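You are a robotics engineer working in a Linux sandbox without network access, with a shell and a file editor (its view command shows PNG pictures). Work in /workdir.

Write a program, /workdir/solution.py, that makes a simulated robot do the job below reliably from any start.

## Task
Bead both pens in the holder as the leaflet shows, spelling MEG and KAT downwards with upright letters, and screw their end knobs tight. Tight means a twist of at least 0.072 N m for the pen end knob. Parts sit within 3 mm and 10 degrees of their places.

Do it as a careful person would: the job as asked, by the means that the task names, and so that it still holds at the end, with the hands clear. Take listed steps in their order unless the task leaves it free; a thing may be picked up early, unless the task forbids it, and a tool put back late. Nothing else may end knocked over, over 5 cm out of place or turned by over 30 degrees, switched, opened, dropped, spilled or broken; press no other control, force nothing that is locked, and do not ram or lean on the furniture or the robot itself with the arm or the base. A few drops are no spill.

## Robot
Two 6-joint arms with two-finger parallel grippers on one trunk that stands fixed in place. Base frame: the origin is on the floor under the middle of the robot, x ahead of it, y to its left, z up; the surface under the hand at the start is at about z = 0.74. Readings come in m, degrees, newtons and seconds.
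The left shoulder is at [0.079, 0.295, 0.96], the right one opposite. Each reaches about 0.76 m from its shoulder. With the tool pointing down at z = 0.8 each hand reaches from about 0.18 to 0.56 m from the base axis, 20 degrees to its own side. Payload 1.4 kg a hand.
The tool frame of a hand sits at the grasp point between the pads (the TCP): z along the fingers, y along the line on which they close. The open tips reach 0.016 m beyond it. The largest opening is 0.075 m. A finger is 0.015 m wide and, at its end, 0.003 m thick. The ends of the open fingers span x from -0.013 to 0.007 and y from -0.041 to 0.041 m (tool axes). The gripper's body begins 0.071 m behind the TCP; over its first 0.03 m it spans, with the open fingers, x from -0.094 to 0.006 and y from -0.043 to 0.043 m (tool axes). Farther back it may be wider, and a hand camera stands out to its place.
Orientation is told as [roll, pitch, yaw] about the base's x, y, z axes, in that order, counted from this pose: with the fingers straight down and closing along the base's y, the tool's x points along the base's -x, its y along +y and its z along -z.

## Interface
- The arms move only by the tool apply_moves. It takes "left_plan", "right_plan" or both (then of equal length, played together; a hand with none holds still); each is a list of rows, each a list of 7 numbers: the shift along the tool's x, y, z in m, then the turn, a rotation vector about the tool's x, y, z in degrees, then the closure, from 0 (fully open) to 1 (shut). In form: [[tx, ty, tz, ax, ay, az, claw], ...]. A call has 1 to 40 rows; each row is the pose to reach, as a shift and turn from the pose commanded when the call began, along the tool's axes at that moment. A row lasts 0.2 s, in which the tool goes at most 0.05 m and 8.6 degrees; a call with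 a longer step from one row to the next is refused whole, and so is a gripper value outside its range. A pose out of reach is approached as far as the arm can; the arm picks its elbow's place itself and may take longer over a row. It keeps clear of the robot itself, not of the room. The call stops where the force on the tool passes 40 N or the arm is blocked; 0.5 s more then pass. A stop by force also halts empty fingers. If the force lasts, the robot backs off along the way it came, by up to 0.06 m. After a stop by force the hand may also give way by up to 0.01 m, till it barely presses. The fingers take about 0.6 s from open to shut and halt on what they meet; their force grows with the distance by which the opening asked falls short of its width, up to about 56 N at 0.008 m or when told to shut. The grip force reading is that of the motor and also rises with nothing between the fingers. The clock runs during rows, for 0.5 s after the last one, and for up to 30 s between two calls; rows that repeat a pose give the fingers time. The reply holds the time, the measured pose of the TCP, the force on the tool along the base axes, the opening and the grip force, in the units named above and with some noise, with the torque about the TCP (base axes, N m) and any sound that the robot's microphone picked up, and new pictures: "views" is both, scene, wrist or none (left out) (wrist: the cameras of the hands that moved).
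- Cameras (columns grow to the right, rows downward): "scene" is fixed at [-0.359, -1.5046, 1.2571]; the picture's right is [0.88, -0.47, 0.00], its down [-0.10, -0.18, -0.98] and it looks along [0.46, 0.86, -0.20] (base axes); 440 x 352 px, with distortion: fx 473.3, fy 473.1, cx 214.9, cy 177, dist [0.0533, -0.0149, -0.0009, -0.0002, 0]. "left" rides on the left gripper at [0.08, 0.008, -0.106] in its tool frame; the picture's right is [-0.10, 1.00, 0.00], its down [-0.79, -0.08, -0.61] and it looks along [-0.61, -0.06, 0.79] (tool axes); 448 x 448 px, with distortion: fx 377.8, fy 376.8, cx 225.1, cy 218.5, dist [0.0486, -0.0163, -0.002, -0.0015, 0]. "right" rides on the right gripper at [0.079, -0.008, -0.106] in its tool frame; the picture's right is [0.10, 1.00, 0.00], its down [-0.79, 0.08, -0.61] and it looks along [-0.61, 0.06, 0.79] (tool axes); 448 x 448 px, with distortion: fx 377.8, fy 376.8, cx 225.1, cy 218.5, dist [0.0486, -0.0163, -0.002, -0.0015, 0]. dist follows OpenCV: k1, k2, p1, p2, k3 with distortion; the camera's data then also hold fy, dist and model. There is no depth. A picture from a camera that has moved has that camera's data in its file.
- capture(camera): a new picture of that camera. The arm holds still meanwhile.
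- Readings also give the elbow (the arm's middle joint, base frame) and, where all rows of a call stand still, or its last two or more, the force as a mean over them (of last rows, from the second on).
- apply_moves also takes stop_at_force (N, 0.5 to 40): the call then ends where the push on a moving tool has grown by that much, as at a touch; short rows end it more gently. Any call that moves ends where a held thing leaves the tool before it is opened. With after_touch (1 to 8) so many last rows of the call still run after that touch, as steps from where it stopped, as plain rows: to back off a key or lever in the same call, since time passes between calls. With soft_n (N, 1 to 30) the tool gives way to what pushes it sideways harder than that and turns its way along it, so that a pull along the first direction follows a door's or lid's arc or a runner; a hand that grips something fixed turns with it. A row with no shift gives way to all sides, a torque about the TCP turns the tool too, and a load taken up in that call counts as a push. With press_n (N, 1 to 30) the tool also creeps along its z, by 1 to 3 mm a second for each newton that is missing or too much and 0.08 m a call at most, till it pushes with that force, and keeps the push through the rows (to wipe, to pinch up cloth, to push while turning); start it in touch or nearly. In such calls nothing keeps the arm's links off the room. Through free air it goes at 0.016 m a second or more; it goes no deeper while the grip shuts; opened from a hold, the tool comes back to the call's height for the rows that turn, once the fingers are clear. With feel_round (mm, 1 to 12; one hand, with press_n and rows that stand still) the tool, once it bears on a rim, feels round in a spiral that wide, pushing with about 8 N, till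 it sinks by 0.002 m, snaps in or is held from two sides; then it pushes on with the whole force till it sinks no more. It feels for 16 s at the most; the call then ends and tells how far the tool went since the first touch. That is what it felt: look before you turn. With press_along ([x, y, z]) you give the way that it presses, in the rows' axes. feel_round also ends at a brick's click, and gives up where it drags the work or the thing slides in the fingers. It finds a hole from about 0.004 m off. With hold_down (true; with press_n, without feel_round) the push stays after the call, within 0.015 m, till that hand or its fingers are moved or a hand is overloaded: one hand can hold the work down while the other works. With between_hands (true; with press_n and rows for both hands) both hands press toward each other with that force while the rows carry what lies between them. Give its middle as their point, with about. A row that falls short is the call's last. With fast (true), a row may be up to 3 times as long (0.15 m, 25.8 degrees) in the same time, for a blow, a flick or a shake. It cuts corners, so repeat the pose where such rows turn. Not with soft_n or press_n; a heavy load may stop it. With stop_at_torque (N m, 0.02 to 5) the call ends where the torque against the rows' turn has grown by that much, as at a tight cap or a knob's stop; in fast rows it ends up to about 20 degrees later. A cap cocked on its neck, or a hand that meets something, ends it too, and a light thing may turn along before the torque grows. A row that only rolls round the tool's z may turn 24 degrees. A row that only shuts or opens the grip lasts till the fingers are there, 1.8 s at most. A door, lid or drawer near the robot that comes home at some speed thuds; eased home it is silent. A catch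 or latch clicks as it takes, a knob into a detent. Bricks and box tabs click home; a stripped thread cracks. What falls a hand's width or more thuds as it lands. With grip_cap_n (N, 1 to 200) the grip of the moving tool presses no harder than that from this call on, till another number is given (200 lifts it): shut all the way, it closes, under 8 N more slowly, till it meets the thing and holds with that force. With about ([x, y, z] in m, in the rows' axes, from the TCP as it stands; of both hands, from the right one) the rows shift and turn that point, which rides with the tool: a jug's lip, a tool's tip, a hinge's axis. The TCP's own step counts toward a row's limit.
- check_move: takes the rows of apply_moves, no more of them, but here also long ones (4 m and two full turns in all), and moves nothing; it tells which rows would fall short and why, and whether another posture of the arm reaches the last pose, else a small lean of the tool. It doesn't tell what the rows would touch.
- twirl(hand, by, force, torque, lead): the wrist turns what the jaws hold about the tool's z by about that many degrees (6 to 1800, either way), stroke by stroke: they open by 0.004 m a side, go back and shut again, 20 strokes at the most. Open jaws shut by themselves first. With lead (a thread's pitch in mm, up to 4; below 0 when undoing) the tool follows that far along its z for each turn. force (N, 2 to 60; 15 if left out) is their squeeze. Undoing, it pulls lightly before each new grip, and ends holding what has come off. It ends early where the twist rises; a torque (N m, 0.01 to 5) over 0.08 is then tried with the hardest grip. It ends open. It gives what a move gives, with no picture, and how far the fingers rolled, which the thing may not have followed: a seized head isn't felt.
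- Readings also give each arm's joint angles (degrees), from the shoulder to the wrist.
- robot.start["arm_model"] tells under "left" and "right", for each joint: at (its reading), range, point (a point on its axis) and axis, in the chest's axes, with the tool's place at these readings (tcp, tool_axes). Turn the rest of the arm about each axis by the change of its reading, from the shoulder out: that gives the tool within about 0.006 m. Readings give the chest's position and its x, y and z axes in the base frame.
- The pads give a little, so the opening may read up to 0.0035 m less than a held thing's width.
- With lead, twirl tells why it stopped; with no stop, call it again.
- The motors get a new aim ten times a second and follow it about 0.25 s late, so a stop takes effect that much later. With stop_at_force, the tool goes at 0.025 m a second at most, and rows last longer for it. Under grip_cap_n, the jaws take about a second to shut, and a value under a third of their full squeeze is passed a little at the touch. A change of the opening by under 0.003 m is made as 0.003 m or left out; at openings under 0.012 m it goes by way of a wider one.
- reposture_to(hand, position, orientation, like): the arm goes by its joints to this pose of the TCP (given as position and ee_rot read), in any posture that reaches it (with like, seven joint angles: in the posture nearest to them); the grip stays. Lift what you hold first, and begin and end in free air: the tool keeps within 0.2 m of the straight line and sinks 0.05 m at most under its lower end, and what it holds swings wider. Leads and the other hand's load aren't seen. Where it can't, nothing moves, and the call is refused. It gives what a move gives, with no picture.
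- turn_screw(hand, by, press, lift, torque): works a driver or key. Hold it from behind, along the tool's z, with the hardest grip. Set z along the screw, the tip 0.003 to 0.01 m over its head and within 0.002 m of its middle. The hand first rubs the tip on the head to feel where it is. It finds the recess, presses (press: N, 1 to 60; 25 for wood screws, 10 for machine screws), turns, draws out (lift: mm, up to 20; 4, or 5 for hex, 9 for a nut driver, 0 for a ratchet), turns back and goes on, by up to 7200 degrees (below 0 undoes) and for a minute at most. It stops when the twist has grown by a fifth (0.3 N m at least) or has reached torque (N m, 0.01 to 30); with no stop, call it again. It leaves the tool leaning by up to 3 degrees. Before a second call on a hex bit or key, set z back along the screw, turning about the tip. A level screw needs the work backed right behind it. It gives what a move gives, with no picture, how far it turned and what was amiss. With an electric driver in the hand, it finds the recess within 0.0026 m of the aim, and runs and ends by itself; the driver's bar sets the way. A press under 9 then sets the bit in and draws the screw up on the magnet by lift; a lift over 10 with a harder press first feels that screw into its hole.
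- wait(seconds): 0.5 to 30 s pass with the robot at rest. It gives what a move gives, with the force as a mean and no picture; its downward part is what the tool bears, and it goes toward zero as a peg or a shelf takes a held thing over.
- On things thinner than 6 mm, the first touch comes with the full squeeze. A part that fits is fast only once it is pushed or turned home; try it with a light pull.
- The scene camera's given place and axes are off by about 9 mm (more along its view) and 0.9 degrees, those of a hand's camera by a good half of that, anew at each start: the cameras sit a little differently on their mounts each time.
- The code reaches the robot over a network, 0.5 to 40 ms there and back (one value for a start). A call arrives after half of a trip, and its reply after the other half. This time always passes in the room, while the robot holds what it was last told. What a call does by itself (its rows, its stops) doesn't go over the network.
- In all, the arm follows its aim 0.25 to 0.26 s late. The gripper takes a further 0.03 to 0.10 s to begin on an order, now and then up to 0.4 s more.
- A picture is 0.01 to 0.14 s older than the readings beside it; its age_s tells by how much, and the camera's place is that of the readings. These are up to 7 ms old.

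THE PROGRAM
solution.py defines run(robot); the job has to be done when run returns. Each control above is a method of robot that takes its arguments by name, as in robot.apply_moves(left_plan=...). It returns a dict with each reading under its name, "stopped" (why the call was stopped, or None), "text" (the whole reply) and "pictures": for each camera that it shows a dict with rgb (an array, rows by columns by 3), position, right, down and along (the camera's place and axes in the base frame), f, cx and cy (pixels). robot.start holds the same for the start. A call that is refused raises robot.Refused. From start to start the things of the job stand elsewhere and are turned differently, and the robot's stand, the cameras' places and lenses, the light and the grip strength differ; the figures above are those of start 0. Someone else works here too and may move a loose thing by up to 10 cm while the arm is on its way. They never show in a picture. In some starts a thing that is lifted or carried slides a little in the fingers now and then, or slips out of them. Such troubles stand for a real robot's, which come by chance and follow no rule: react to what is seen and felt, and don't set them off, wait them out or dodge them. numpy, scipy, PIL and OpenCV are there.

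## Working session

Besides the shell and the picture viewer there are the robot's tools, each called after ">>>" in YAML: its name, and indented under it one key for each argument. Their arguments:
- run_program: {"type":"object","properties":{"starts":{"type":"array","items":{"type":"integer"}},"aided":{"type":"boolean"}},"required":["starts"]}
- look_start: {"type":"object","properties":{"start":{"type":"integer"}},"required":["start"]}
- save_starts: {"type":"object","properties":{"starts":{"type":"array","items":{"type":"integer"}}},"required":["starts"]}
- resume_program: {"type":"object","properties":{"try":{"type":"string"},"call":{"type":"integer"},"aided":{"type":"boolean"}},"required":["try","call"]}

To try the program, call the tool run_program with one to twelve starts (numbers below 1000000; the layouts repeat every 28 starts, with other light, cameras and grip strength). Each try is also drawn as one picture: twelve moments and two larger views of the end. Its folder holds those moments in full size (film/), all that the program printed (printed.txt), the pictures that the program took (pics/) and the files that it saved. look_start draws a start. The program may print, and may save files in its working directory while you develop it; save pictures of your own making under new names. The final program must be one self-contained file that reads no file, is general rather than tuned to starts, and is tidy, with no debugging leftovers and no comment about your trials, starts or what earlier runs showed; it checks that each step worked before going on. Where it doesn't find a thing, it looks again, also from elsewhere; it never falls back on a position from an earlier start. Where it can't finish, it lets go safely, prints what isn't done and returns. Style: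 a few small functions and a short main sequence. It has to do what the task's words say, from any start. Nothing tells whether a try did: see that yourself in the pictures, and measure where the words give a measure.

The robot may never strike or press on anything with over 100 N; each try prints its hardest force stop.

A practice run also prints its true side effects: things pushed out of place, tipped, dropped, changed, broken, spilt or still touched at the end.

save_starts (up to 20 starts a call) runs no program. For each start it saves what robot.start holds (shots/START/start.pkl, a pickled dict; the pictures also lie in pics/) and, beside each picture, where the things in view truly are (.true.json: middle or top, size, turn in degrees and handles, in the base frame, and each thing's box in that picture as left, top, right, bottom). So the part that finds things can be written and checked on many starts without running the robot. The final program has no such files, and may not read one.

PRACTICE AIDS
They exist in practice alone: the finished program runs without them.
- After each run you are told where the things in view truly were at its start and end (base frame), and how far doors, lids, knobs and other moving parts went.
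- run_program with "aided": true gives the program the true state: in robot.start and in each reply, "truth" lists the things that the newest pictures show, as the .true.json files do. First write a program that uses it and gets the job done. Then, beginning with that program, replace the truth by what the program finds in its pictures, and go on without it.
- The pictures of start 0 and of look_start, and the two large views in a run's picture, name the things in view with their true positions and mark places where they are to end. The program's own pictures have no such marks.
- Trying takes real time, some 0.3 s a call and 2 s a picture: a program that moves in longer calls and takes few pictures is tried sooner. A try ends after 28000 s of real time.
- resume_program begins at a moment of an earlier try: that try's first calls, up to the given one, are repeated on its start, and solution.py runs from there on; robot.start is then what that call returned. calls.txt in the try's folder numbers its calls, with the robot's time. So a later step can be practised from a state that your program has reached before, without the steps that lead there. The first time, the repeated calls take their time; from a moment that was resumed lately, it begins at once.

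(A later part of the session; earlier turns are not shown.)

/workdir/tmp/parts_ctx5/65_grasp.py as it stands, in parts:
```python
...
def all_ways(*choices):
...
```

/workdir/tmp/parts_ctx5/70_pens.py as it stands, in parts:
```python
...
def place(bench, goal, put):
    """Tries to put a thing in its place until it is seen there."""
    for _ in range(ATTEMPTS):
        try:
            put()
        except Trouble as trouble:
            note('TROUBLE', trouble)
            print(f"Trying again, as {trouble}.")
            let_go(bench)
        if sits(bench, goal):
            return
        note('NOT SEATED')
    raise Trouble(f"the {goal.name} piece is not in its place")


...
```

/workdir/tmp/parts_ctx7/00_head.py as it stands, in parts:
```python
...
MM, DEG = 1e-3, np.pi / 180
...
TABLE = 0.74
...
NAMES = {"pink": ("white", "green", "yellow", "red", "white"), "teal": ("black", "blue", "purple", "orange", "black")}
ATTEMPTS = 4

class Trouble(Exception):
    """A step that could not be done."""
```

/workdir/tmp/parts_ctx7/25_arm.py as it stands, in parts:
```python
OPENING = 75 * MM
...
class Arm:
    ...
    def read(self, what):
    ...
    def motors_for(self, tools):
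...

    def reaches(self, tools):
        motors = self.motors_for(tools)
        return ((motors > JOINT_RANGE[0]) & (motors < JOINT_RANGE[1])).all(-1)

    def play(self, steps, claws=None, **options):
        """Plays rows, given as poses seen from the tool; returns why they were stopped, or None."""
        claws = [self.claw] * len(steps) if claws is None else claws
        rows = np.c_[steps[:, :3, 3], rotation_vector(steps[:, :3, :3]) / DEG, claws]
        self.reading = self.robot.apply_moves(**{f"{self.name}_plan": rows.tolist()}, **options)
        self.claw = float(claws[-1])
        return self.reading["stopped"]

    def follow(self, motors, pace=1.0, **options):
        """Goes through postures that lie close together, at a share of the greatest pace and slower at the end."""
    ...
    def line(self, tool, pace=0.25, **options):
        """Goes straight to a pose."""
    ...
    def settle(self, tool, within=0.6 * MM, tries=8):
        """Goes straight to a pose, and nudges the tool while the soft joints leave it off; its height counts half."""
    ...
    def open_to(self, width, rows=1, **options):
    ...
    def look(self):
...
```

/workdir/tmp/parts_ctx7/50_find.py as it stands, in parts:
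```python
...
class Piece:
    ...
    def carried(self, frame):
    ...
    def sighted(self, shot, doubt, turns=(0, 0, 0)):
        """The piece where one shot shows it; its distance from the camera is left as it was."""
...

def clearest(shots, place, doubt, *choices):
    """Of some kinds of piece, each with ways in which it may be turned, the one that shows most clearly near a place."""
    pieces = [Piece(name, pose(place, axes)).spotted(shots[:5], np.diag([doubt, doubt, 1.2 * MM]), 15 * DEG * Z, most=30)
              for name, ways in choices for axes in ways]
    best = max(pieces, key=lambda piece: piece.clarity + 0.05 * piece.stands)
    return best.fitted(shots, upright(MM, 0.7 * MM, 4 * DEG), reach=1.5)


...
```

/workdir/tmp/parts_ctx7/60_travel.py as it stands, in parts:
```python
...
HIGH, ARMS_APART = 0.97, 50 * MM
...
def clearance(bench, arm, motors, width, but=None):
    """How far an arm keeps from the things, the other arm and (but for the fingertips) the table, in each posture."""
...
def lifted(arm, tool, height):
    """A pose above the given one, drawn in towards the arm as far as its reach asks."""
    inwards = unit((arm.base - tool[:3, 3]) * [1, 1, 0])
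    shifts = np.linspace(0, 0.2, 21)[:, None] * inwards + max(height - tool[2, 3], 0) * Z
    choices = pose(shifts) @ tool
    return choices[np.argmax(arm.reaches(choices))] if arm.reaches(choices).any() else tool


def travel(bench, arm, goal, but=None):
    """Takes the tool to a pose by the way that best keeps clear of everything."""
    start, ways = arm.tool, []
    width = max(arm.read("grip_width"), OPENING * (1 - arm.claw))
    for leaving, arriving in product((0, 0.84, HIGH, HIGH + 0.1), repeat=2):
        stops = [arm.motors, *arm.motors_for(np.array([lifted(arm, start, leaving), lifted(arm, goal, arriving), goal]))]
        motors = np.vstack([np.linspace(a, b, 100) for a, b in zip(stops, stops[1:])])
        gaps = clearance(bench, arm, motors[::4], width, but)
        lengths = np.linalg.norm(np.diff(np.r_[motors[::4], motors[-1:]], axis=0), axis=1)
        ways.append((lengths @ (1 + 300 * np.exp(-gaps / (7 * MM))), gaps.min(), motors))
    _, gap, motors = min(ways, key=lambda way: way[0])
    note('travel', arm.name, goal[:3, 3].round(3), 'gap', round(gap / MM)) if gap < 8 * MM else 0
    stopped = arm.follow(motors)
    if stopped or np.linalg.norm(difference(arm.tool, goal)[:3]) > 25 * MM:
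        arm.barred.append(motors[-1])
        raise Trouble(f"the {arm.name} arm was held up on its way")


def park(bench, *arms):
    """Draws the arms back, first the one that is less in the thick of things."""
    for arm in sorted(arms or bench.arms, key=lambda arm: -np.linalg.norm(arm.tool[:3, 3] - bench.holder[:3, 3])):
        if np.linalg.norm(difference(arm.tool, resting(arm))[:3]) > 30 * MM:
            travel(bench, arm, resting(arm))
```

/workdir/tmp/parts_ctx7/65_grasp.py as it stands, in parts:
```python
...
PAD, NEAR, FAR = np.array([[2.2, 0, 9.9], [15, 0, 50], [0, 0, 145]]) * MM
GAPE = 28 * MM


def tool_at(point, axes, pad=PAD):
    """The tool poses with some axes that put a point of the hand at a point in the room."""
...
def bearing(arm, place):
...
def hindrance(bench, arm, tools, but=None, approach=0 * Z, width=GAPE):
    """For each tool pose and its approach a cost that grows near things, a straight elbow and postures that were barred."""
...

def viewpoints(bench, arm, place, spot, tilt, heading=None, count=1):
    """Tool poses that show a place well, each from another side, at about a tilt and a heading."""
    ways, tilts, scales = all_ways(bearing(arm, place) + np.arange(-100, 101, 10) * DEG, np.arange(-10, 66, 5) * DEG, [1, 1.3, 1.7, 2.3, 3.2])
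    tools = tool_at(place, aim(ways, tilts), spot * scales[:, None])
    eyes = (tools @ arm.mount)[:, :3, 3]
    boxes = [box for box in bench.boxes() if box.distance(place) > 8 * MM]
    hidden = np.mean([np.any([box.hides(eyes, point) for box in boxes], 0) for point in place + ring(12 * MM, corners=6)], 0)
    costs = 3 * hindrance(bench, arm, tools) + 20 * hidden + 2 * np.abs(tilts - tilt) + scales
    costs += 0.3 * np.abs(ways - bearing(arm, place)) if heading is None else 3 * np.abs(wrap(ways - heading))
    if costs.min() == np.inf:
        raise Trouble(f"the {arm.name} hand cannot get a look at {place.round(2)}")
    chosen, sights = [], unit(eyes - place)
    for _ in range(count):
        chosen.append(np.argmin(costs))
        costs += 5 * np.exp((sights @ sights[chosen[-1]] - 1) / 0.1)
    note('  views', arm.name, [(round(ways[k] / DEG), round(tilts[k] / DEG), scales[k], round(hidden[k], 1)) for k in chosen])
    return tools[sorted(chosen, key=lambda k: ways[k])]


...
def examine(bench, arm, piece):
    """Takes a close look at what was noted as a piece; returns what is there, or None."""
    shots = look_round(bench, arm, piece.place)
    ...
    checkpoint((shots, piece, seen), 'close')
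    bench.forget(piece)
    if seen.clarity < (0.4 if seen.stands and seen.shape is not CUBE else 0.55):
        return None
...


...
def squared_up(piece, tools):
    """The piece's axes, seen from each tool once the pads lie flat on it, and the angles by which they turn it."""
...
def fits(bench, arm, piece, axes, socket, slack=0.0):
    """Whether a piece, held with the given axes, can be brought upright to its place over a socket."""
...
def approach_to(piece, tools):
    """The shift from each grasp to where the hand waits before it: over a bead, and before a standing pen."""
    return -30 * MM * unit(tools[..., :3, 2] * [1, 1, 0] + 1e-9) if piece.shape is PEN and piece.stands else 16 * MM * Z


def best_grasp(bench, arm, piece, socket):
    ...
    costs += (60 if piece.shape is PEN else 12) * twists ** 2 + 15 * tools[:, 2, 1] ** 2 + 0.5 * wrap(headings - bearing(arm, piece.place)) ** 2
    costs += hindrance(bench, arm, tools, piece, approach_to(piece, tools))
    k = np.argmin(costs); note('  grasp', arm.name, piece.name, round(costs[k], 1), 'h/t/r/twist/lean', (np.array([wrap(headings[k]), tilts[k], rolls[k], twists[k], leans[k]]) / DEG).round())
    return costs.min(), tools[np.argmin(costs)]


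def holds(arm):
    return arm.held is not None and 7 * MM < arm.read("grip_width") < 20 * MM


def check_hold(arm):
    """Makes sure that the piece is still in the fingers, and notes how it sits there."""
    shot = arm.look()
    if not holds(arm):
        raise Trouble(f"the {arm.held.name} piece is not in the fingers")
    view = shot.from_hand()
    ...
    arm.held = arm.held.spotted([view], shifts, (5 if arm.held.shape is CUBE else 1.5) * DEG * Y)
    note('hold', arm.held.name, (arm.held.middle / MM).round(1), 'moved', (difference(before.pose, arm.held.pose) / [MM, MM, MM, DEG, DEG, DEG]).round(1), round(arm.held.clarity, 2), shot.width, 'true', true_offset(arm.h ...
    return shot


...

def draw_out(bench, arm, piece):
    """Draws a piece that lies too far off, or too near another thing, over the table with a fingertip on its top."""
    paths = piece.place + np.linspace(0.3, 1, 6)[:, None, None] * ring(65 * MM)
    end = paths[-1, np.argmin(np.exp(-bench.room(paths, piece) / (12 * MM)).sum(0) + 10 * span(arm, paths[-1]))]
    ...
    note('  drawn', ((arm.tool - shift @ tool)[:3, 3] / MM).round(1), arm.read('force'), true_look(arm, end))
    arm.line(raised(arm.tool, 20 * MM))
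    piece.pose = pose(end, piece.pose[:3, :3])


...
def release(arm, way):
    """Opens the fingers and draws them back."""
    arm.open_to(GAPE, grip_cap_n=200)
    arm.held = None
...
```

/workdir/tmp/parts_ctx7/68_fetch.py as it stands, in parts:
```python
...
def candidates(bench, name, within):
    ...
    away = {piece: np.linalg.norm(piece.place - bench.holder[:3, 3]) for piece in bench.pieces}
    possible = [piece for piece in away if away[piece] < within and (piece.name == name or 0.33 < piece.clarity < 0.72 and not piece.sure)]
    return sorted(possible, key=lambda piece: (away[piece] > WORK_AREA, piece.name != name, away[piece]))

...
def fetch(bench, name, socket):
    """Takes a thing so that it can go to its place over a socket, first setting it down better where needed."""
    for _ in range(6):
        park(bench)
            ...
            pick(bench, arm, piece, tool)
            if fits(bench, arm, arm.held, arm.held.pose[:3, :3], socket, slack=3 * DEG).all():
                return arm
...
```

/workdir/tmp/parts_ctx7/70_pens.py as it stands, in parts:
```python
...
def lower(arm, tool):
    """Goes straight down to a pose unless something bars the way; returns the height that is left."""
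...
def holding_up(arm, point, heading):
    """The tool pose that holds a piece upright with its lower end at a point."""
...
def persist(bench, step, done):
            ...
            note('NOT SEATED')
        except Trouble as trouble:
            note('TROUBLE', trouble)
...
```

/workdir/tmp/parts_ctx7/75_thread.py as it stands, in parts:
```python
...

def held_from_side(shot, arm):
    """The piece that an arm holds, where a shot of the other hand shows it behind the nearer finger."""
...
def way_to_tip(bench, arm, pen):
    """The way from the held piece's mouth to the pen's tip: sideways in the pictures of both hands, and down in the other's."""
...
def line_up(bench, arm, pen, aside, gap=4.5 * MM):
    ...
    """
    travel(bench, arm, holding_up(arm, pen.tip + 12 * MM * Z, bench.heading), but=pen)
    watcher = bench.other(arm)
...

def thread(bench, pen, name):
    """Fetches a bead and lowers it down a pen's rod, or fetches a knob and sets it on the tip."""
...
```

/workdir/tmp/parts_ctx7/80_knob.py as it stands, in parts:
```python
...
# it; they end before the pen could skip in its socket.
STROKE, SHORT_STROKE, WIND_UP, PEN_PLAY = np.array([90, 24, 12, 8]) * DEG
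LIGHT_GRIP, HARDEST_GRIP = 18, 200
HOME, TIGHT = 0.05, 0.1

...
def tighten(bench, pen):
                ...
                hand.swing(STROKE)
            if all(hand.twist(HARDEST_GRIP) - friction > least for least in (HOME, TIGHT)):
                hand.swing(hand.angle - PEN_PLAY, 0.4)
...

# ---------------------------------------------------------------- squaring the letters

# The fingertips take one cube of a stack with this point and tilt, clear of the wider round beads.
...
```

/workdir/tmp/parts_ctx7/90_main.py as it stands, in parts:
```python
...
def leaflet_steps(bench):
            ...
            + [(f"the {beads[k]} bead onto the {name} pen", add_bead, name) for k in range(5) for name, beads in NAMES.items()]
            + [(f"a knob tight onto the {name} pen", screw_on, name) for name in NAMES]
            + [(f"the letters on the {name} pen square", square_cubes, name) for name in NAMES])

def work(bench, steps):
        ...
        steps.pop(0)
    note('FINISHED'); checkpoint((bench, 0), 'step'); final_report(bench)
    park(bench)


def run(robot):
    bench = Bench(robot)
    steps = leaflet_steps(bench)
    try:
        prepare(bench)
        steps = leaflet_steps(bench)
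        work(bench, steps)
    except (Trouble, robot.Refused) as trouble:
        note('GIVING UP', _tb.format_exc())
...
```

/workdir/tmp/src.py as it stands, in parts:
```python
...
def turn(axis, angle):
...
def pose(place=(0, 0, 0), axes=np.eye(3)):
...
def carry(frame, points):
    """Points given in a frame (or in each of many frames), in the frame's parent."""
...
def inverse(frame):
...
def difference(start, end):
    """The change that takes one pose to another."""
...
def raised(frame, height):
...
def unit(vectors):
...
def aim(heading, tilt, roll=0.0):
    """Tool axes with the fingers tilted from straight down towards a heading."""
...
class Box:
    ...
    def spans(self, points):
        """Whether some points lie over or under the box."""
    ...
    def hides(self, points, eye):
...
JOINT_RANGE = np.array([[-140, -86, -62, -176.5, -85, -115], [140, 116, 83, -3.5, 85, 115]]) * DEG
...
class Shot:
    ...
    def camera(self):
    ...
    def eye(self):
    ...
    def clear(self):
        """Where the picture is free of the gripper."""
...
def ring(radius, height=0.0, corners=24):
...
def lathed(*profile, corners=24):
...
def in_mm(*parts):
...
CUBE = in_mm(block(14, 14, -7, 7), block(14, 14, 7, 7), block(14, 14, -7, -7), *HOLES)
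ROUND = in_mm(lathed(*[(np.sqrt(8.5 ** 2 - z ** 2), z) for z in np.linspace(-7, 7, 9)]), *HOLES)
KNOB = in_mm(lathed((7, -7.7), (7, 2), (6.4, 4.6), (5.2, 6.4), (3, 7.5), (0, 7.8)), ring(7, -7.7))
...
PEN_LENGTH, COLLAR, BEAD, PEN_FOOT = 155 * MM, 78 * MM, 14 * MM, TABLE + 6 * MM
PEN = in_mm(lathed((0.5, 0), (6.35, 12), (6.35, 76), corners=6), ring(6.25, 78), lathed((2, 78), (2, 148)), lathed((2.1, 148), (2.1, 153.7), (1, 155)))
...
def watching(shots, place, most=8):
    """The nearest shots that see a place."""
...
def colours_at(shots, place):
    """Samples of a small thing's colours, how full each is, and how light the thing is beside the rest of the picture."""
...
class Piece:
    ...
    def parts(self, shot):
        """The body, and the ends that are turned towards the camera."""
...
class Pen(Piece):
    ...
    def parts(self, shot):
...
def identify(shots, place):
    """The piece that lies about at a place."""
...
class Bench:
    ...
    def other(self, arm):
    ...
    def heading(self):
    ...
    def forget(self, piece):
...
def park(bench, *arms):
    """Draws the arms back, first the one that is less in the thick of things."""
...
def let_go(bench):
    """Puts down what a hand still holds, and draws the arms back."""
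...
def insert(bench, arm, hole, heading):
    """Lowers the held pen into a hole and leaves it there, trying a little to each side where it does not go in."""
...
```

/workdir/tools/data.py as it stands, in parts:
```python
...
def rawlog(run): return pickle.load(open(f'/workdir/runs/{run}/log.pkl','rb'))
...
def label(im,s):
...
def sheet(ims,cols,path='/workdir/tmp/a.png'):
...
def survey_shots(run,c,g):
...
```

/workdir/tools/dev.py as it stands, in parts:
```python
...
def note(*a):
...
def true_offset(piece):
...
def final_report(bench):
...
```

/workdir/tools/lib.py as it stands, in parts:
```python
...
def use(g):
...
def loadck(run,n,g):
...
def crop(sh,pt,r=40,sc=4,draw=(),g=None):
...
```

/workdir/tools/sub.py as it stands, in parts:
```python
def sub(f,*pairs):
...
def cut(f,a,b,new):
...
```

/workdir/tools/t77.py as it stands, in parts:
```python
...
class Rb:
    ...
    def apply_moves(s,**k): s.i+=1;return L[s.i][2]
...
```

View /workdir/tmp/a.png

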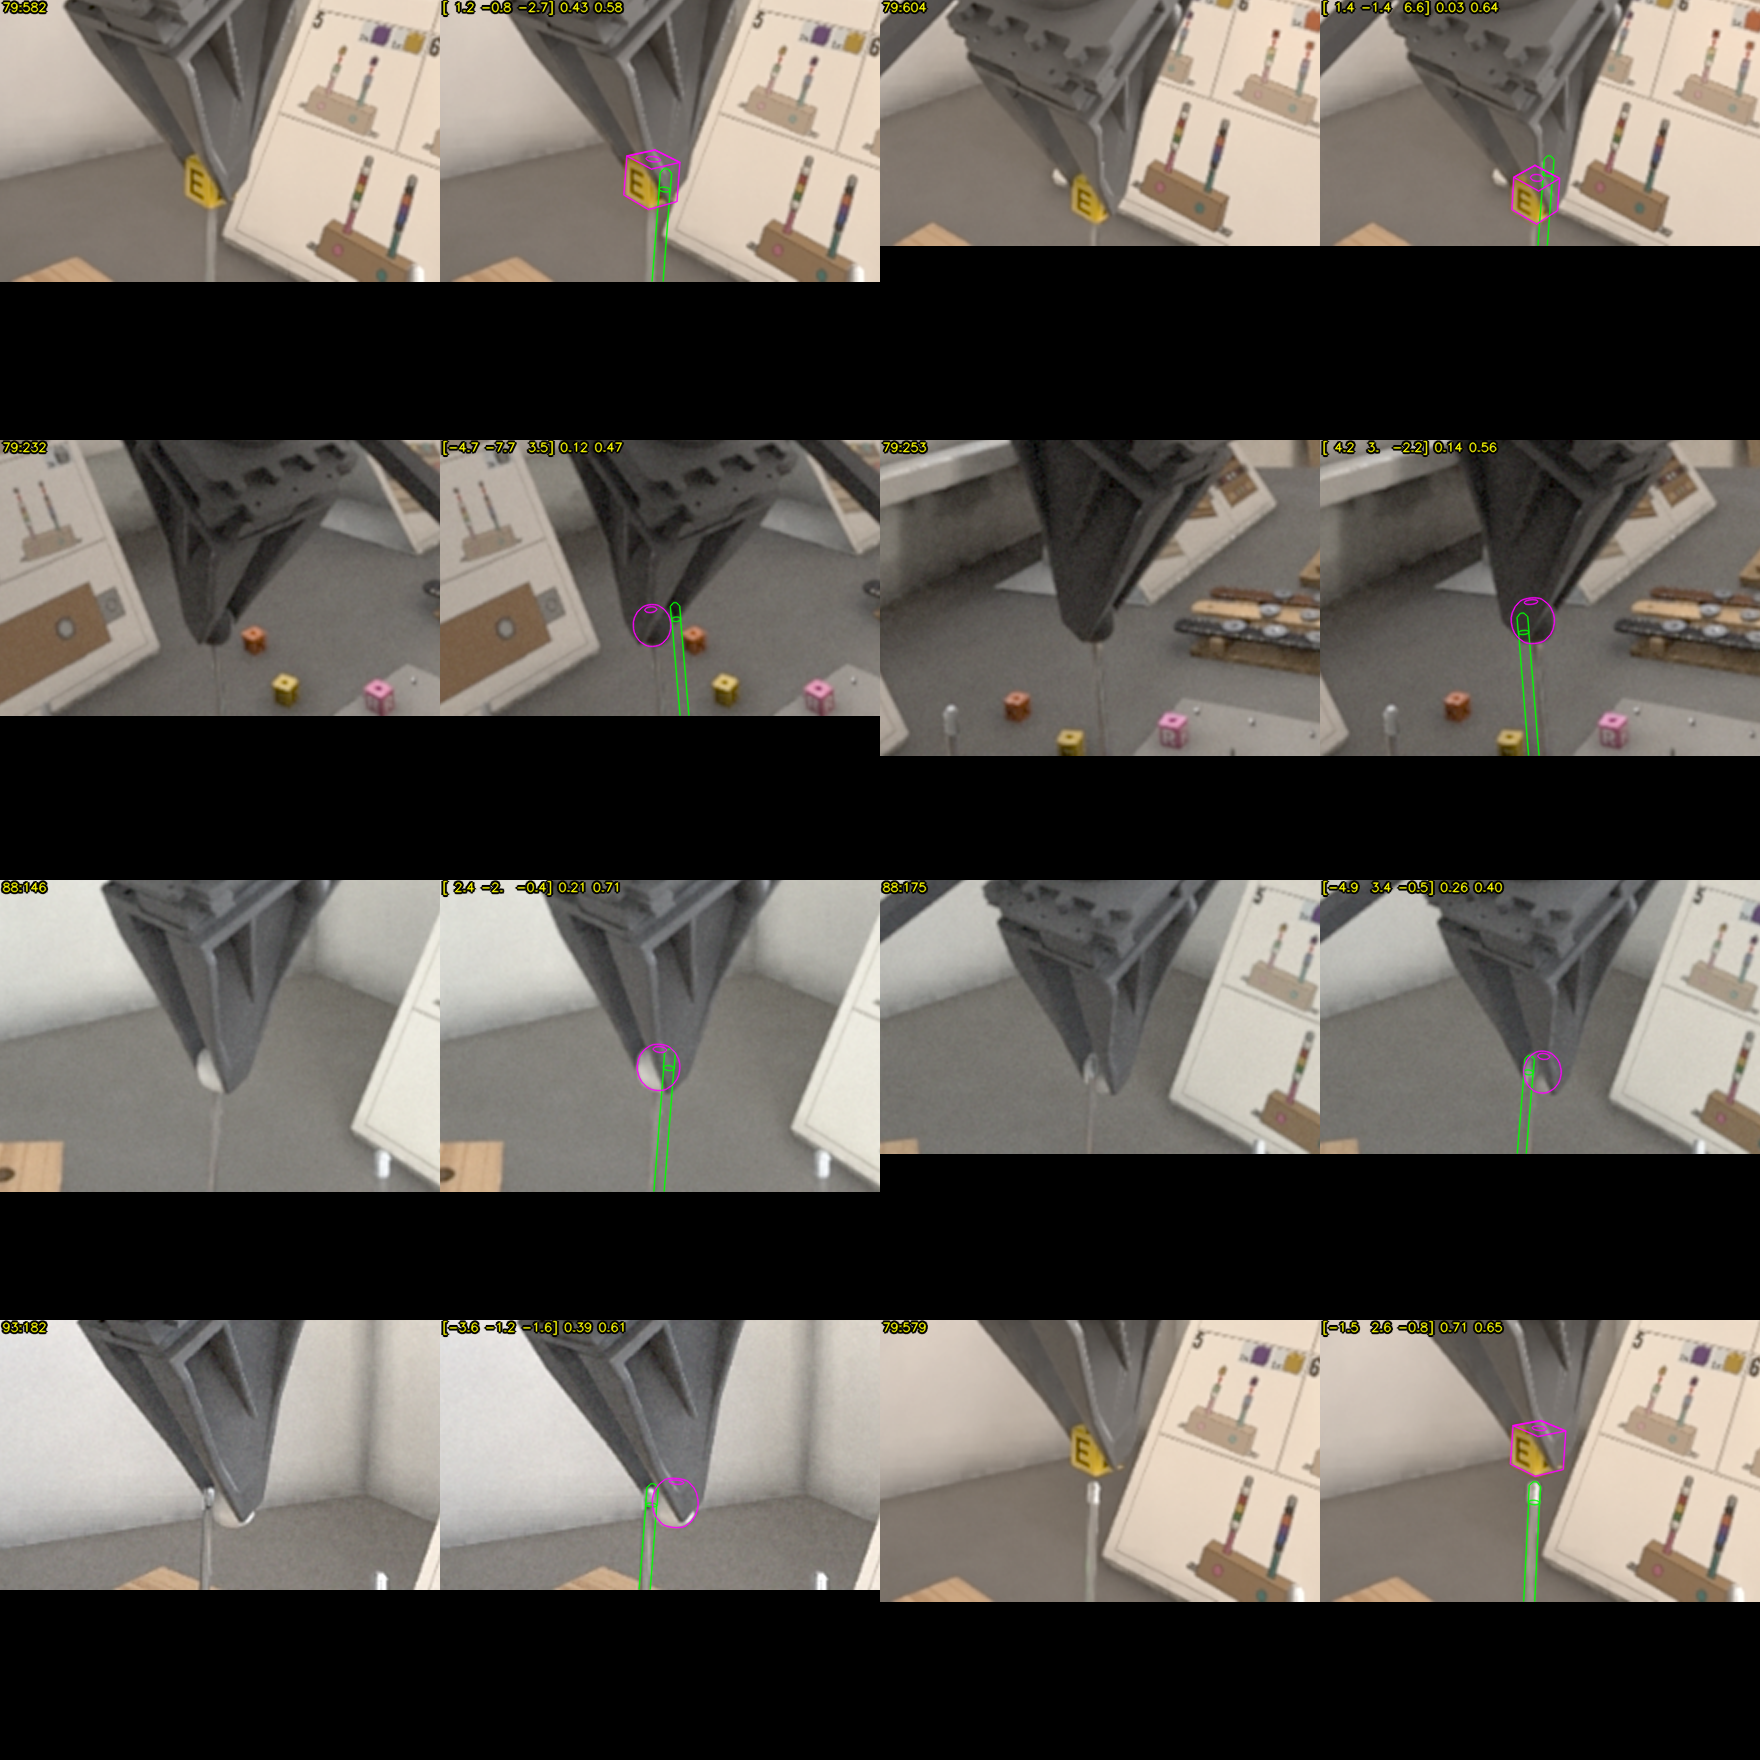

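```bash
cd /workdir/tools && cat > ed.py <<'E'
from sub import *
sub('00_head.py','ATTEMPTS = 4','ATTEMPTS = 6')
sub('25_arm.py','''    def reaches(self, tools):
        motors = self.motors_for(tools)
        return ((motors > JOINT_RANGE[0]) & (motors < JOINT_RANGE[1])).all(-1)''','''    def reaches(self, tools, slack=0.0):
        motors = self.motors_for(tools)
        return ((motors > JOINT_RANGE[0] - slack) & (motors < JOINT_RANGE[1] + slack)).all(-1)''')
cut('60_travel.py','    choices = pose(shifts) @ tool','def park','''    choices = pose(shifts) @ tool
    usable = arm.reaches(choices, slack=2 * DEG)
    return choices[np.argmax(usable)] if usable.any() else tool


def best_way(bench, arm, goal, but):
    """The postures on the way to a tool pose that best keeps clear of everything."""
    start, ways = arm.tool, []
    width = max(arm.read("grip_width"), OPENING * (1 - arm.claw))
    for leaving, arriving in product((0, 0.84, HIGH, HIGH + 0.1), repeat=2):
        stops = [arm.motors, *arm.motors_for(np.array([lifted(arm, start, leaving), lifted(arm, goal, arriving), goal]))]
        motors = np.vstack([np.linspace(a, b, 400) for a, b in zip(stops, stops[1:])])
        gaps = clearance(bench, arm, motors[::16], width, but)
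        lengths = np.linalg.norm(np.diff(np.r_[motors[::16], motors[-1:]], axis=0), axis=1)
        ways.append((lengths @ (1 + 300 * np.exp(-gaps / (7 * MM))), gaps.min(), motors))
    gap = min(ways, key=lambda way: way[0])[1]; note('travel', arm.name, goal[:3, 3].round(3), 'gap', round(gap / MM)) if gap < 8 * MM else 0
    return min(ways, key=lambda way: way[0])[-1]


def travel(bench, arm, goal, but=None):
    for _ in range(2):
        if arm.follow(best_way(bench, arm, goal, but)):
            break
        if np.linalg.norm(difference(arm.tool, goal)[:3]) < 25 * MM:
            return
    arm.barred.append(arm.motors_for(goal))
    raise Trouble(f"the {arm.name} arm was held up on its way")


''')
cut('65_grasp.py','def viewpoints','    costs += 0.3 * np.abs(ways','''def hidden(bench, arm, tools, place):
    """For each tool pose, how much of what lies round a place the large things hide from the hand's camera."""
    eyes = (tools @ arm.mount)[:, :3, 3]
    boxes = [box for box in bench.boxes() if not box.spans(place)]
    return np.mean([np.any([box.hides(eyes, point) for box in boxes], 0) for point in place + ring(9 * MM, corners=6)], 0)


def viewpoints(bench, arm, place, spot, tilt, heading=None, count=1):
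    """Tool poses that show a place well, each from another side, at about a tilt and a heading."""
    ways, tilts, scales = all_ways(bearing(arm, place) + np.arange(-100, 101, 10) * DEG, np.arange(-10, 66, 5) * DEG, [1, 1.3, 1.7, 2.3, 3.2])
    tools = tool_at(place, aim(ways, tilts), spot * scales[:, None] ** Z)
    costs = 3 * hindrance(bench, arm, tools) + 20 * hidden(bench, arm, tools, place) + 2 * np.abs(tilts - tilt) + scales
''')
sub('65_grasp.py','chosen, sights = [], unit(eyes - place)','chosen, sights = [], unit((tools @ arm.mount)[:, :3, 3] - place)',
 ', scales[k], round(hidden[k], 1)) for k',', float(scales[k])) for k',
 'if seen.clarity < (0.4 if seen.stands and seen.shape is not CUBE else 0.55):','if seen.clarity < (0.55 if seen.shape is CUBE else 0.35):',
 '''    """The shift from each grasp to where the hand waits before it: over a bead, and before a standing pen."""
    return -30 * MM * unit(tools[..., :3, 2] * [1, 1, 0] + 1e-9) if piece.shape is PEN and piece.stands else 16 * MM * Z
''','''    """The shift from each grasp to where the hand waits: before a standing pen, and up between the pads for other things."""
    if piece.shape is PEN and piece.stands:
        return -30 * MM * unit(tools[..., :3, 2] * [1, 1, 0] + 1e-9)
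    return 16 * MM * unit(Z - tools[..., :3, 1] * tools[..., 2:3, 1])
''',
 '''    costs += hindrance(bench, arm, tools, piece, approach_to(piece, tools))
''','''    approaches, sunk = approach_to(piece, tools), max(TABLE + BEAD / 2 - piece.middle[2], 0)
    costs += hindrance(bench, arm, raised(tools, sunk), piece, approaches) + 4 * hidden(bench, arm, pose(approaches) @ tools, piece.middle)
''')
cut('65_grasp.py','    note(\'hold\'','def draw_out','''    arm.held = rolled(arm.held, view) if arm.held.shape is ROUND else arm.held
    note('hold', arm.held.name, (arm.held.middle / MM).round(1), 'moved', (difference(before.pose, arm.held.pose) / [MM, MM, MM, DEG, DEG, DEG]).round(1), round(arm.held.clarity, 2), shot.width, 'true', true_offset(arm.held.carried(arm.tool)))
    return shot


def aim_at(bench, arm, piece, tool):
    """From over a grasp, the piece as a last look shows it; as it was known where something hides it."""
    if hidden(bench, arm, tool[None], piece.middle) > 0.4:
        return piece
    seen = piece.sighted(arm.look(), 1.5 * MM)
    note('pick', piece.name, ((seen.middle - piece.middle) / MM).round(1), round(seen.clarity, 2), round(piece.clarity, 2))
    if seen.clarity < 0.45 * piece.clarity:
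        raise Trouble(f"the {piece.name} piece is no longer where it was")
    return seen


def pick(bench, arm, piece, tool):
    """Takes a piece with the tool about in the given pose, and lifts it clear. A grasp that fails is shunned from then on."""
    arm.claw, over = 1 - GAPE / OPENING, pose(approach_to(piece, tool))
    travel(bench, arm, over @ tool, but=None if piece.shape is PEN else piece)
    arm.barred.append(arm.motors)
    seen = aim_at(bench, arm, piece, arm.tool)
    tool = pose(seen.middle - piece.middle) @ tool
    arm.settle(over @ tool, within=2 * MM, tries=2)
    arm.settle(tool, within=0.8 * MM, tries=5)
    note('  at', (difference(tool, arm.tool)[:3] / MM).round(1), arm.read('force'))
    axes, middle = squared_up(seen, arm.tool)[0], seen.carried(inverse(arm.tool)).middle * [1, 0, 1]
    arm.held = replace(seen, pose=pose(middle, axes) @ pose(-seen.carried(inverse(seen.pose)).middle))
    for force in (GENTLE_GRIP, HARDEST_GRIP):
        arm.open_to(0, grip_cap_n=force)
        note('  shut', force, arm.read('grip_width'), arm.read('grasp_force'))
    bench.forget(piece)
    arm.line(raised(arm.tool, 55 * MM if piece.shape is PEN else 20 * MM))
    check_hold(arm)
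    arm.barred.pop()


''')
sub('65_grasp.py','GAPE = 28 * MM\n','GAPE = 28 * MM\nGENTLE_GRIP, LIGHT_GRIP, HARDEST_GRIP = 9, 18, 200\n','grip_cap_n=200','grip_cap_n=HARDEST_GRIP',
 'ring(65 * MM)','ring(80 * MM)','''    arm.line(raised(arm.tool, 20 * MM))
    piece.pose''','''    arm.settle(raised(arm.tool, 25 * MM), within=3 * MM)
    piece.pose''',
 '    return arm.held is not None and 7 * MM < arm.read("grip_width") < 20 * MM\n','''    return arm.held is not None and 7 * MM < arm.read("grip_width") < 20 * MM


def holds_well(bench, arm, socket):
    """Whether the held piece sits well between the pads, and so that it can go to its place over a socket."""
    firm = (arm.held.middle - PAD) @ unit(X + Z) < 4.5 * MM
    return firm and fits(bench, arm, arm.held, arm.held.pose[:3, :3], socket, slack=3 * DEG).all()
''')
sub('68_fetch.py','if fits(bench, arm, arm.held, arm.held.pose[:3, :3], socket, slack=3 * DEG).all():','if holds_well(bench, arm, socket):',
 '''    possible = [piece for piece in away if away[piece] < within and (piece.name == name or 0.33 < piece.clarity < 0.72 and not piece.sure)]
''','''    unclear = [piece for piece in away if not piece.sure and (0.3 < piece.clarity < 0.72 or piece.name in ("white", "knob"))]
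    possible = [piece for piece in away if away[piece] < within and (piece.name == name or piece in unclear)]
''','for _ in range(6):','for _ in range(ATTEMPTS):')
sub('50_find.py','piece.clarity + 0.05 * piece.stands','piece.clarity + 0.08 * piece.stands','def clearest(','''def rolled(bead, shot):
    """A round bead, turned over if a shot clearly shows its hole somewhere else."""
    tips, ways = all_ways(np.arange(0, 91, 5) * DEG, np.arange(0, 360, 5) * DEG)
    frames, scores = bead.pose @ pose(axes=turn(Z, ways) @ turn(Y, tips)), 0.1 * (tips < 20 * DEG)
    for rim in ROUND[1:]:
        pixels = shot.pixels(carry(frames, rim))
        normals = unit((np.roll(pixels, 1, 1) - np.roll(pixels, -1, 1)) @ [[0, -1], [1, 0]] + 1e-9)
        agreement = shot.agreement(pixels.reshape(-1, 2), normals.reshape(-1, 2)).reshape(len(frames), -1).mean(1)
        facing = np.sign(rim[0, 2]) * frames[:, :3, 2] @ unit(shot.eye - bead.place)
        scores = scores + np.clip(2 * facing - 0.3, 0, 1) * (agreement - 0.3)
    best = np.argmax(scores)
    return replace(bead, pose=frames[best]) if tips[best] > 20 * DEG else bead


def clearest(''')
sub('70_pens.py','except Trouble as trouble:','except (Trouble, bench.left.robot.Refused) as trouble:')
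cut('75_thread.py','    travel(bench, arm, holding_up(arm, pen.tip + 12','def thread','''    heading = bench.heading + HEAD_START * (arm.held.shape is CUBE)
    travel(bench, arm, holding_up(arm, pen.tip + 12 * MM * Z, heading), but=pen)
    watcher = bench.other(arm)
    watcher.claw = 1 - GAPE / OPENING
    travel(bench, watcher, viewpoints(bench, watcher, pen.tip - 25 * MM * Z, FAR, 50 * DEG, bench.heading + arm.side * aside)[0])
    for _ in range(5):
        way = way_to_tip(bench, arm, pen)
        if not fits(bench, arm, arm.held, arm.held.pose[:3, :3], bench.sockets[pen.name], slack=10 * DEG).all():
            raise Trouble(f"the {arm.held.name} piece has turned in the fingers")
        on_tip = holding_up(arm, arm.held.carried(arm.tool).mouth + way, heading)
        if np.linalg.norm((way + gap * Z) * [1, 1, 0.3]) < 0.8 * MM:
            break
        arm.settle(raised(on_tip, gap), within=0.5 * MM)
    return on_tip


def enter(bench, arm, pen, on_tip):
    """Lowers the held piece over a pen's tip; returns whether the tip is then in its hole."""
    is_knob = arm.held.shape is KNOB
    left = lower(arm, raised(on_tip, -4 * MM if is_knob else -BEAD))
    way = way_to_tip(bench, arm, pen)
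    astray = np.linalg.norm(way[:2])
    return way[2] > MM and astray < 2.5 * MM if is_knob else left < 5 * MM and astray < 5 * MM


''')
sub('75_thread.py','def held_from_side','''# Cubes go on turned a little to the left, as tightening the knob turns them to the right by about as much.
HEAD_START = 7 * DEG


def held_from_side''')
cut('80_knob.py','\n# ---------------------------------------------------------------- squaring',None,'\n')
sub('80_knob.py','[90, 24, 12, 8]','[90, 24, 12, 5]','LIGHT_GRIP, HARDEST_GRIP = 18, 200\n','','for least in (HOME, TIGHT)):','for least in (HOME, HOME, TIGHT)):')
sub('90_main.py','''for name in NAMES]
            + [(f"the letters on the {name} pen square", square_cubes, name) for name in NAMES])''','for name in NAMES])')
E
python3 ed.py && cd .. && tools/build.sh && tail -25 parts/80_knob.py
```

```text
def tighten(bench, pen):
    """Screws the knob on a pen down till it resists; returns whether there is one."""
    hand = Winder(bench, pen)
    try:
        friction = hand.twist(0)
        for strokes in (26, 3, 3, 4, 6):
            for _ in range(strokes):
                if not hand.grip(LIGHT_GRIP):
                    return False
                hand.swing(STROKE)
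            if all(hand.twist(HARDEST_GRIP) - friction > least for least in (HOME, HOME, TIGHT)):
                hand.swing(hand.angle - PEN_PLAY, 0.4)
                note('  centred', true_look(hand.arm, hand.middle))
                return True
        raise Trouble(f"the knob on the {pen.name} pen does not get tight")
    finally:
        release(hand.arm, 25 * MM * Z)


def screw_on(bench, name):
    pen = bench.pens[name]
    persist(bench, lambda: thread(bench, pen, "knob"), lambda: tighten(bench, pen))
```

```bash
cd /workdir/tools && cat > ed.py <<'E'
from sub import *
sub('70_pens.py','except (Trouble, bench.left.robot.Refused) as trouble:','except Trouble as trouble:')
sub('25_arm.py','''        self.reading = self.robot.apply_moves(**{f"{self.name}_plan": rows.tolist()}, **options)
''','''        try:
            self.reading = self.robot.apply_moves(**{f"{self.name}_plan": rows.tolist()}, **options)
        except self.robot.Refused as refusal:
            raise Trouble(f"a move was refused ({refusal})") from refusal
''')
cut('90_main.py','    except (Trouble, robot.Refused)',None,'''    except Trouble as trouble:
        note('GIVING UP', _tb.format_exc())
        print(f"Stopping, as {trouble}. Not done: {'; '.join(words for words, _, _ in steps)}.")
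    if bench.board is not None:
        tidy_up(bench)
''')
sub('90_main.py','''final_report(bench)
    park(bench)
''','''final_report(bench)


def tidy_up(bench):
    for _ in range(ATTEMPTS):
        try:
            return let_go(bench)
        except Trouble as trouble:
            print(f"Drawing back again, as {trouble}.")
''')
E
python3 ed.py; cd ..; tools/build.sh; (python3 tools/t81.py > tmp/t81.txt 2>&1 &) ; grep -h "\] piece" runs/026_start57/notes.txt runs/024_start29/notes.txt | grep "0\.4[5-9][0-9]* *-0\.2[4-8]"; grep "examine.*0\.4[5-9][0-9]* *-0\.2[4-8]" runs/02[4-6]_start{29,57}/notes.txt | cut -c1-220;  cat tools/t62.py
```

```text
[64] piece knob [ 0.4607 -0.2534  0.7471] up 1.0 0.5
[64] piece knob [ 0.461  -0.2537  0.7469] up 1.0 0.91
runs/026_start57/notes.txt:[149] examine knob -> white [ 0.4602 -0.2529  0.7469] [-0.5  0.5 -0.2] up 1.0 0.3 true (array([77., -2.,  0.]), 'yaw', -73.0, 8, 'tilt', 0, 0)
import sys,time; sys.path.insert(0,'/workdir/tools')
from data import *
use(globals())
N=[]
def note(*a): N.append(a)
for run in sys.argv[1:]:
    c=cks(run,'survey')[0];b,shots=survey_shots(run,c,globals());t0=time.time();N.clear()
    L=rawlog(run);T=list({(t['name'],tuple(np.round(t['centre'],2))):t for n,k,r in L[:c+1] for t in r.get('truth',[])}.values())
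    for a in b.arms: a.screens[:]=[]
    b.holder=find_block(shots,HOLDER,woodness);b.find_blocks(shots);b.sockets={};b.read_dots(shots);b.pens={};b.find_pens(shots);b.find_pieces(shots)
    print(run,[np.array(a[-1][1:]) for a in N if a[0]=='block'],[(a[1],a[-1]) for a in N if a[0]=='pen'],list(b.sockets),round(time.time()-t0))
    hit=[];real=[];fp=[]
    for p in b.pieces:
        t=nearest(T,p.place,.02)
        if t:
            hit.append(id(t));real.append(round(p.clarity,2))
            if kind(t)!=p.name or p.stands!=(t['tilt']<20): print('   BAD',kind(t),t['tilt'],'as',p.name,p.pose[2,2].round(1),round(p.clarity,2))
        else: fp.append(f'{p.name}{p.place[:2].round(2)}{p.pose[2,2]:.0f}:{p.clarity:.2f}')
    print('   real',np.sort(real)[:4],'missed',[(t['name'],t['centre']) for t in T if ('bead' in t['name'] or 'knob' in t['name']) and id(t) not in hit and 'board' not in t['name']],'\n   FP',' '.join(fp))
```

```bash
cd /workdir && cat > tools/t88.py <<'E'
import sys; sys.path.insert(0,'/workdir/tools')
from data import *
use(globals())
shots,piece,seen=loadck('026_start57',149,globals())
T=[t for n,k,r in rawlog('026_start57')[143:150] for t in r.get('truth',[]) if 'knob' in t['name']];print(T[-1]);print({(tuple(t['centre']),t['yaw'],t['tilt']) for t in T})
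lying=list(turn(Z,np.arange(16)*np.pi/8)@turn(Y,np.pi/2))
for k,ax in enumerate(lying):
    p=clearest(shots,seen.place,1.5*MM,('knob',[ax]));print(k*22.5,round(p.clarity,2),p.place,np.round(np.arctan2(p.pose[1,2],p.pose[0,2])/DEG))
print(colours_at(shots,seen.place)[2],np.percentile(colours_at(shots,seen.place)[1],70))
q=identify(shots,seen.place);print(q)
b,ss=survey_shots('026_start57',63,globals())
own=watching(ss,seen.place)
ims=[label(crop(s,seen.place,44,3,[],globals()),'s') for s in shots]+[label(crop(s,seen.place,44,3,[(q.parts(s),q.pose)],globals()),'s') for s in shots]+[crop(s,seen.place,22,6,[],globals()) for s in own[:6]]
sheet(ims,6)
E
ls runs/026_start57 | grep ck_ | head -3; sed -i 's/survey_shots(.026_start57.,63/survey_shots("026_start57",int(sorted(glob.glob("runs\/026_start57\/ck_*"))[0][-8:-4])/' tools/t88.py; python3 tools/t88.py
```

```text
ck_0063.pkl
ck_0070.pkl
ck_0087.pkl
{'name': 'pen end knob', 'centre': [0.466, -0.255, 0.747], 'size': [0.014, 0.014, 0.016], 'yaw': 14.0, 'tilt': 90, 'foot_top_z': [0.738, 0.755]}
{((0.462, -0.075, 0.756), 14.0, 0), ((0.466, -0.255, 0.747), 14.0, 90)}
0.0 0.24 [ 0.4631 -0.2545  0.748 ] 2.0
22.5 0.22 [ 0.4608 -0.2526  0.7484] 24.0
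45.0 0.18 [ 0.4602 -0.2533  0.7469] 50.0
67.5 0.22 [ 0.4618 -0.2498  0.7473] 71.0
90.0 0.36 [ 0.4613 -0.2536  0.7456] 103.0
112.5 0.35 [ 0.4599 -0.2503  0.7462] 113.0
135.0 0.17 [ 0.4578 -0.2513  0.7469] 147.0
157.5 0.17 [ 0.4576 -0.2521  0.7471] 159.0
180.0 0.23 [ 0.4595 -0.2539  0.7476] -180.0
202.5 0.27 [ 0.461  -0.253   0.7482] -149.0
225.0 0.26 [ 0.4608 -0.253   0.7483] -148.0
247.5 0.21 [ 0.4592 -0.256   0.7464] -108.0
270.0 0.31 [ 0.4599 -0.2513  0.7464] -78.0
292.5 0.32 [ 0.46   -0.2512  0.7462] -78.0
315.0 0.15 [ 0.4591 -0.2518  0.747 ] -51.0
337.5 0.13 [ 0.4587 -0.2525  0.7473] -27.0
1.1232251521298173 0.08327623452779732
Piece(name='white', pose=array([[ 0.9984,  0.0574,  0.    ,  0.4601],
       [-0.0574,  0.9984,  0.    , -0.2529],
       [ 0.    ,  0.    ,  1.    ,  0.7469],
       [ 0.    ,  0.    ,  0.    ,  1.    ]]), clarity=np.float64(0.2995859083629698), sure=False)
```

View /workdir/tmp/a.png

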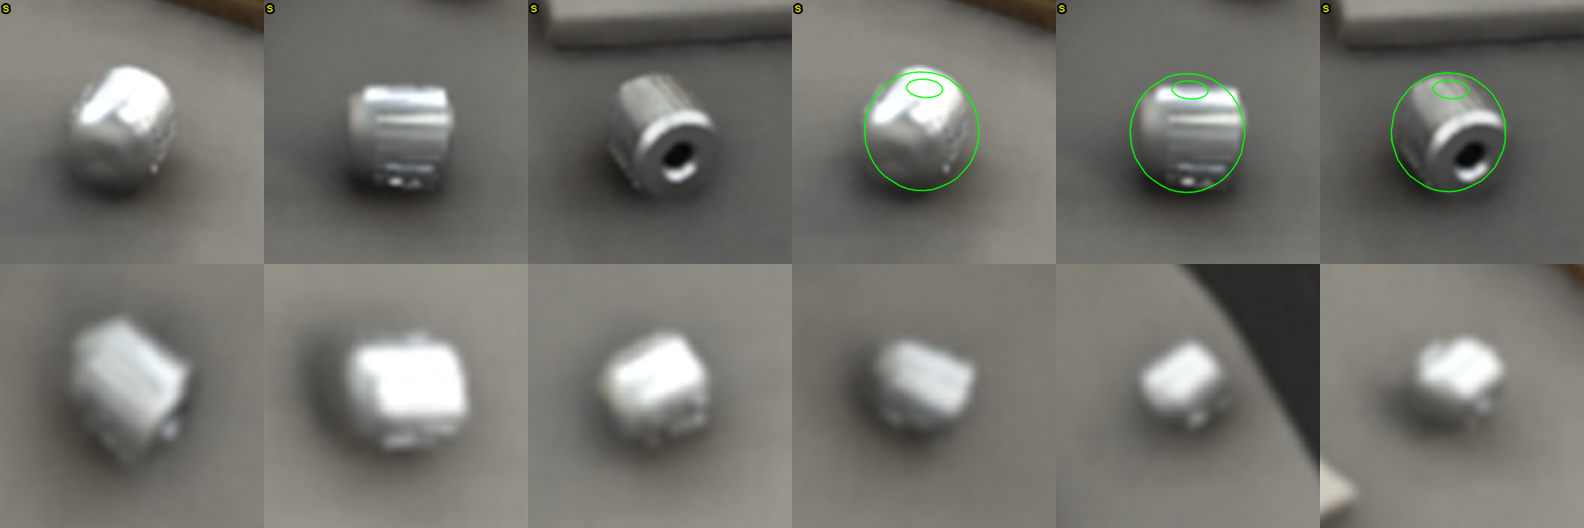

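```bash
cd /workdir && cat > tools/t89.py <<'E'
import sys; sys.path.insert(0,'/workdir/tools')
from data import *
use(globals())
shots,piece,seen=loadck('026_start57',149,globals())
sv=[]
for run in ('026_start57','024_start29'):
    b,ss=survey_shots(run,int(sorted(glob.glob(f"runs/{run}/ck_*"))[0][-8:-4]),globals())
    for a in b.arms: a.screens=[]
    for s in ss: s.screens=[]
    sv.append(watching(ss,seen.place))
lying=list(turn(Z,np.arange(8)*np.pi/4)@turn(Y,np.pi/2))
body=lambda r,c:lathed((r,-7.7),(7,-7.7+c),(7,2),(6.4,4.6),(5.2,6.4),(3,7.5),(0,7.8))
ims=[]
for tag,K in dict(old=in_mm(body(7,0),ring(7,-7.7)),hole=in_mm(body(7,0),ring(7,-7.7),ring(2.2,-7.7)),cham=in_mm(body(6.2,.8),ring(6.6,-7.4),ring(2.4,-7.7)),
     cham2=in_mm(body(6.2,.8),ring(6.6,-7.4),ring(2.4,-7.7),ring(2.4,-7.7))).items():
    KNOB=K
    for S in [shots]+sv:
        R=[clearest(S,seen.place,1.5*MM,('knob',[ax])) for ax in lying]
        print(tag,[round(float(p.clarity),2) for p in R],'stand',round(clearest(S,seen.place,1.5*MM,('knob',[np.eye(3)])).clarity,2),'white',round(clearest(S,seen.place,1.5*MM,('white',[np.eye(3)])).clarity,2))
        if S is shots:
            q=max(R,key=lambda p:p.clarity);ims+=[label(crop(s,q.place,30,4,[(q.parts(s),q.pose)],globals()),tag) for s in S]
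sheet(ims,6)
E
python3 tools/t89.py
```

```text
old [0.24, 0.18, 0.36, 0.17, 0.23, 0.26, 0.31, 0.15] stand 0.31 white 0.31
old [0.44, 0.41, 0.47, 0.45, 0.51, 0.49, 0.41, 0.42] stand 0.5 white 0.45
old [0.44, 0.35, 0.37, 0.38, 0.47, 0.49, 0.39, 0.36] stand 0.44 white 0.32
hole [0.22, 0.19, 0.36, 0.14, 0.23, 0.26, 0.31, 0.15] stand 0.31 white 0.31
hole [0.4, 0.38, 0.47, 0.45, 0.51, 0.49, 0.38, 0.4] stand 0.5 white 0.45
hole [0.43, 0.37, 0.38, 0.38, 0.47, 0.49, 0.39, 0.38] stand 0.44 white 0.32
cham [0.22, 0.17, 0.35, 0.17, 0.22, 0.27, 0.31, 0.14] stand 0.3 white 0.31
cham [0.44, 0.39, 0.5, 0.5, 0.52, 0.51, 0.43, 0.44] stand 0.49 white 0.45
cham [0.43, 0.41, 0.42, 0.41, 0.47, 0.48, 0.4, 0.39] stand 0.45 white 0.32
cham2 [0.2, 0.18, 0.36, 0.16, 0.22, 0.27, 0.3, 0.14] stand 0.3 white 0.31
cham2 [0.44, 0.35, 0.49, 0.5, 0.52, 0.51, 0.41, 0.44] stand 0.49 white 0.45
cham2 [0.44, 0.42, 0.42, 0.42, 0.47, 0.49, 0.39, 0.39] stand 0.45 white 0.32
```

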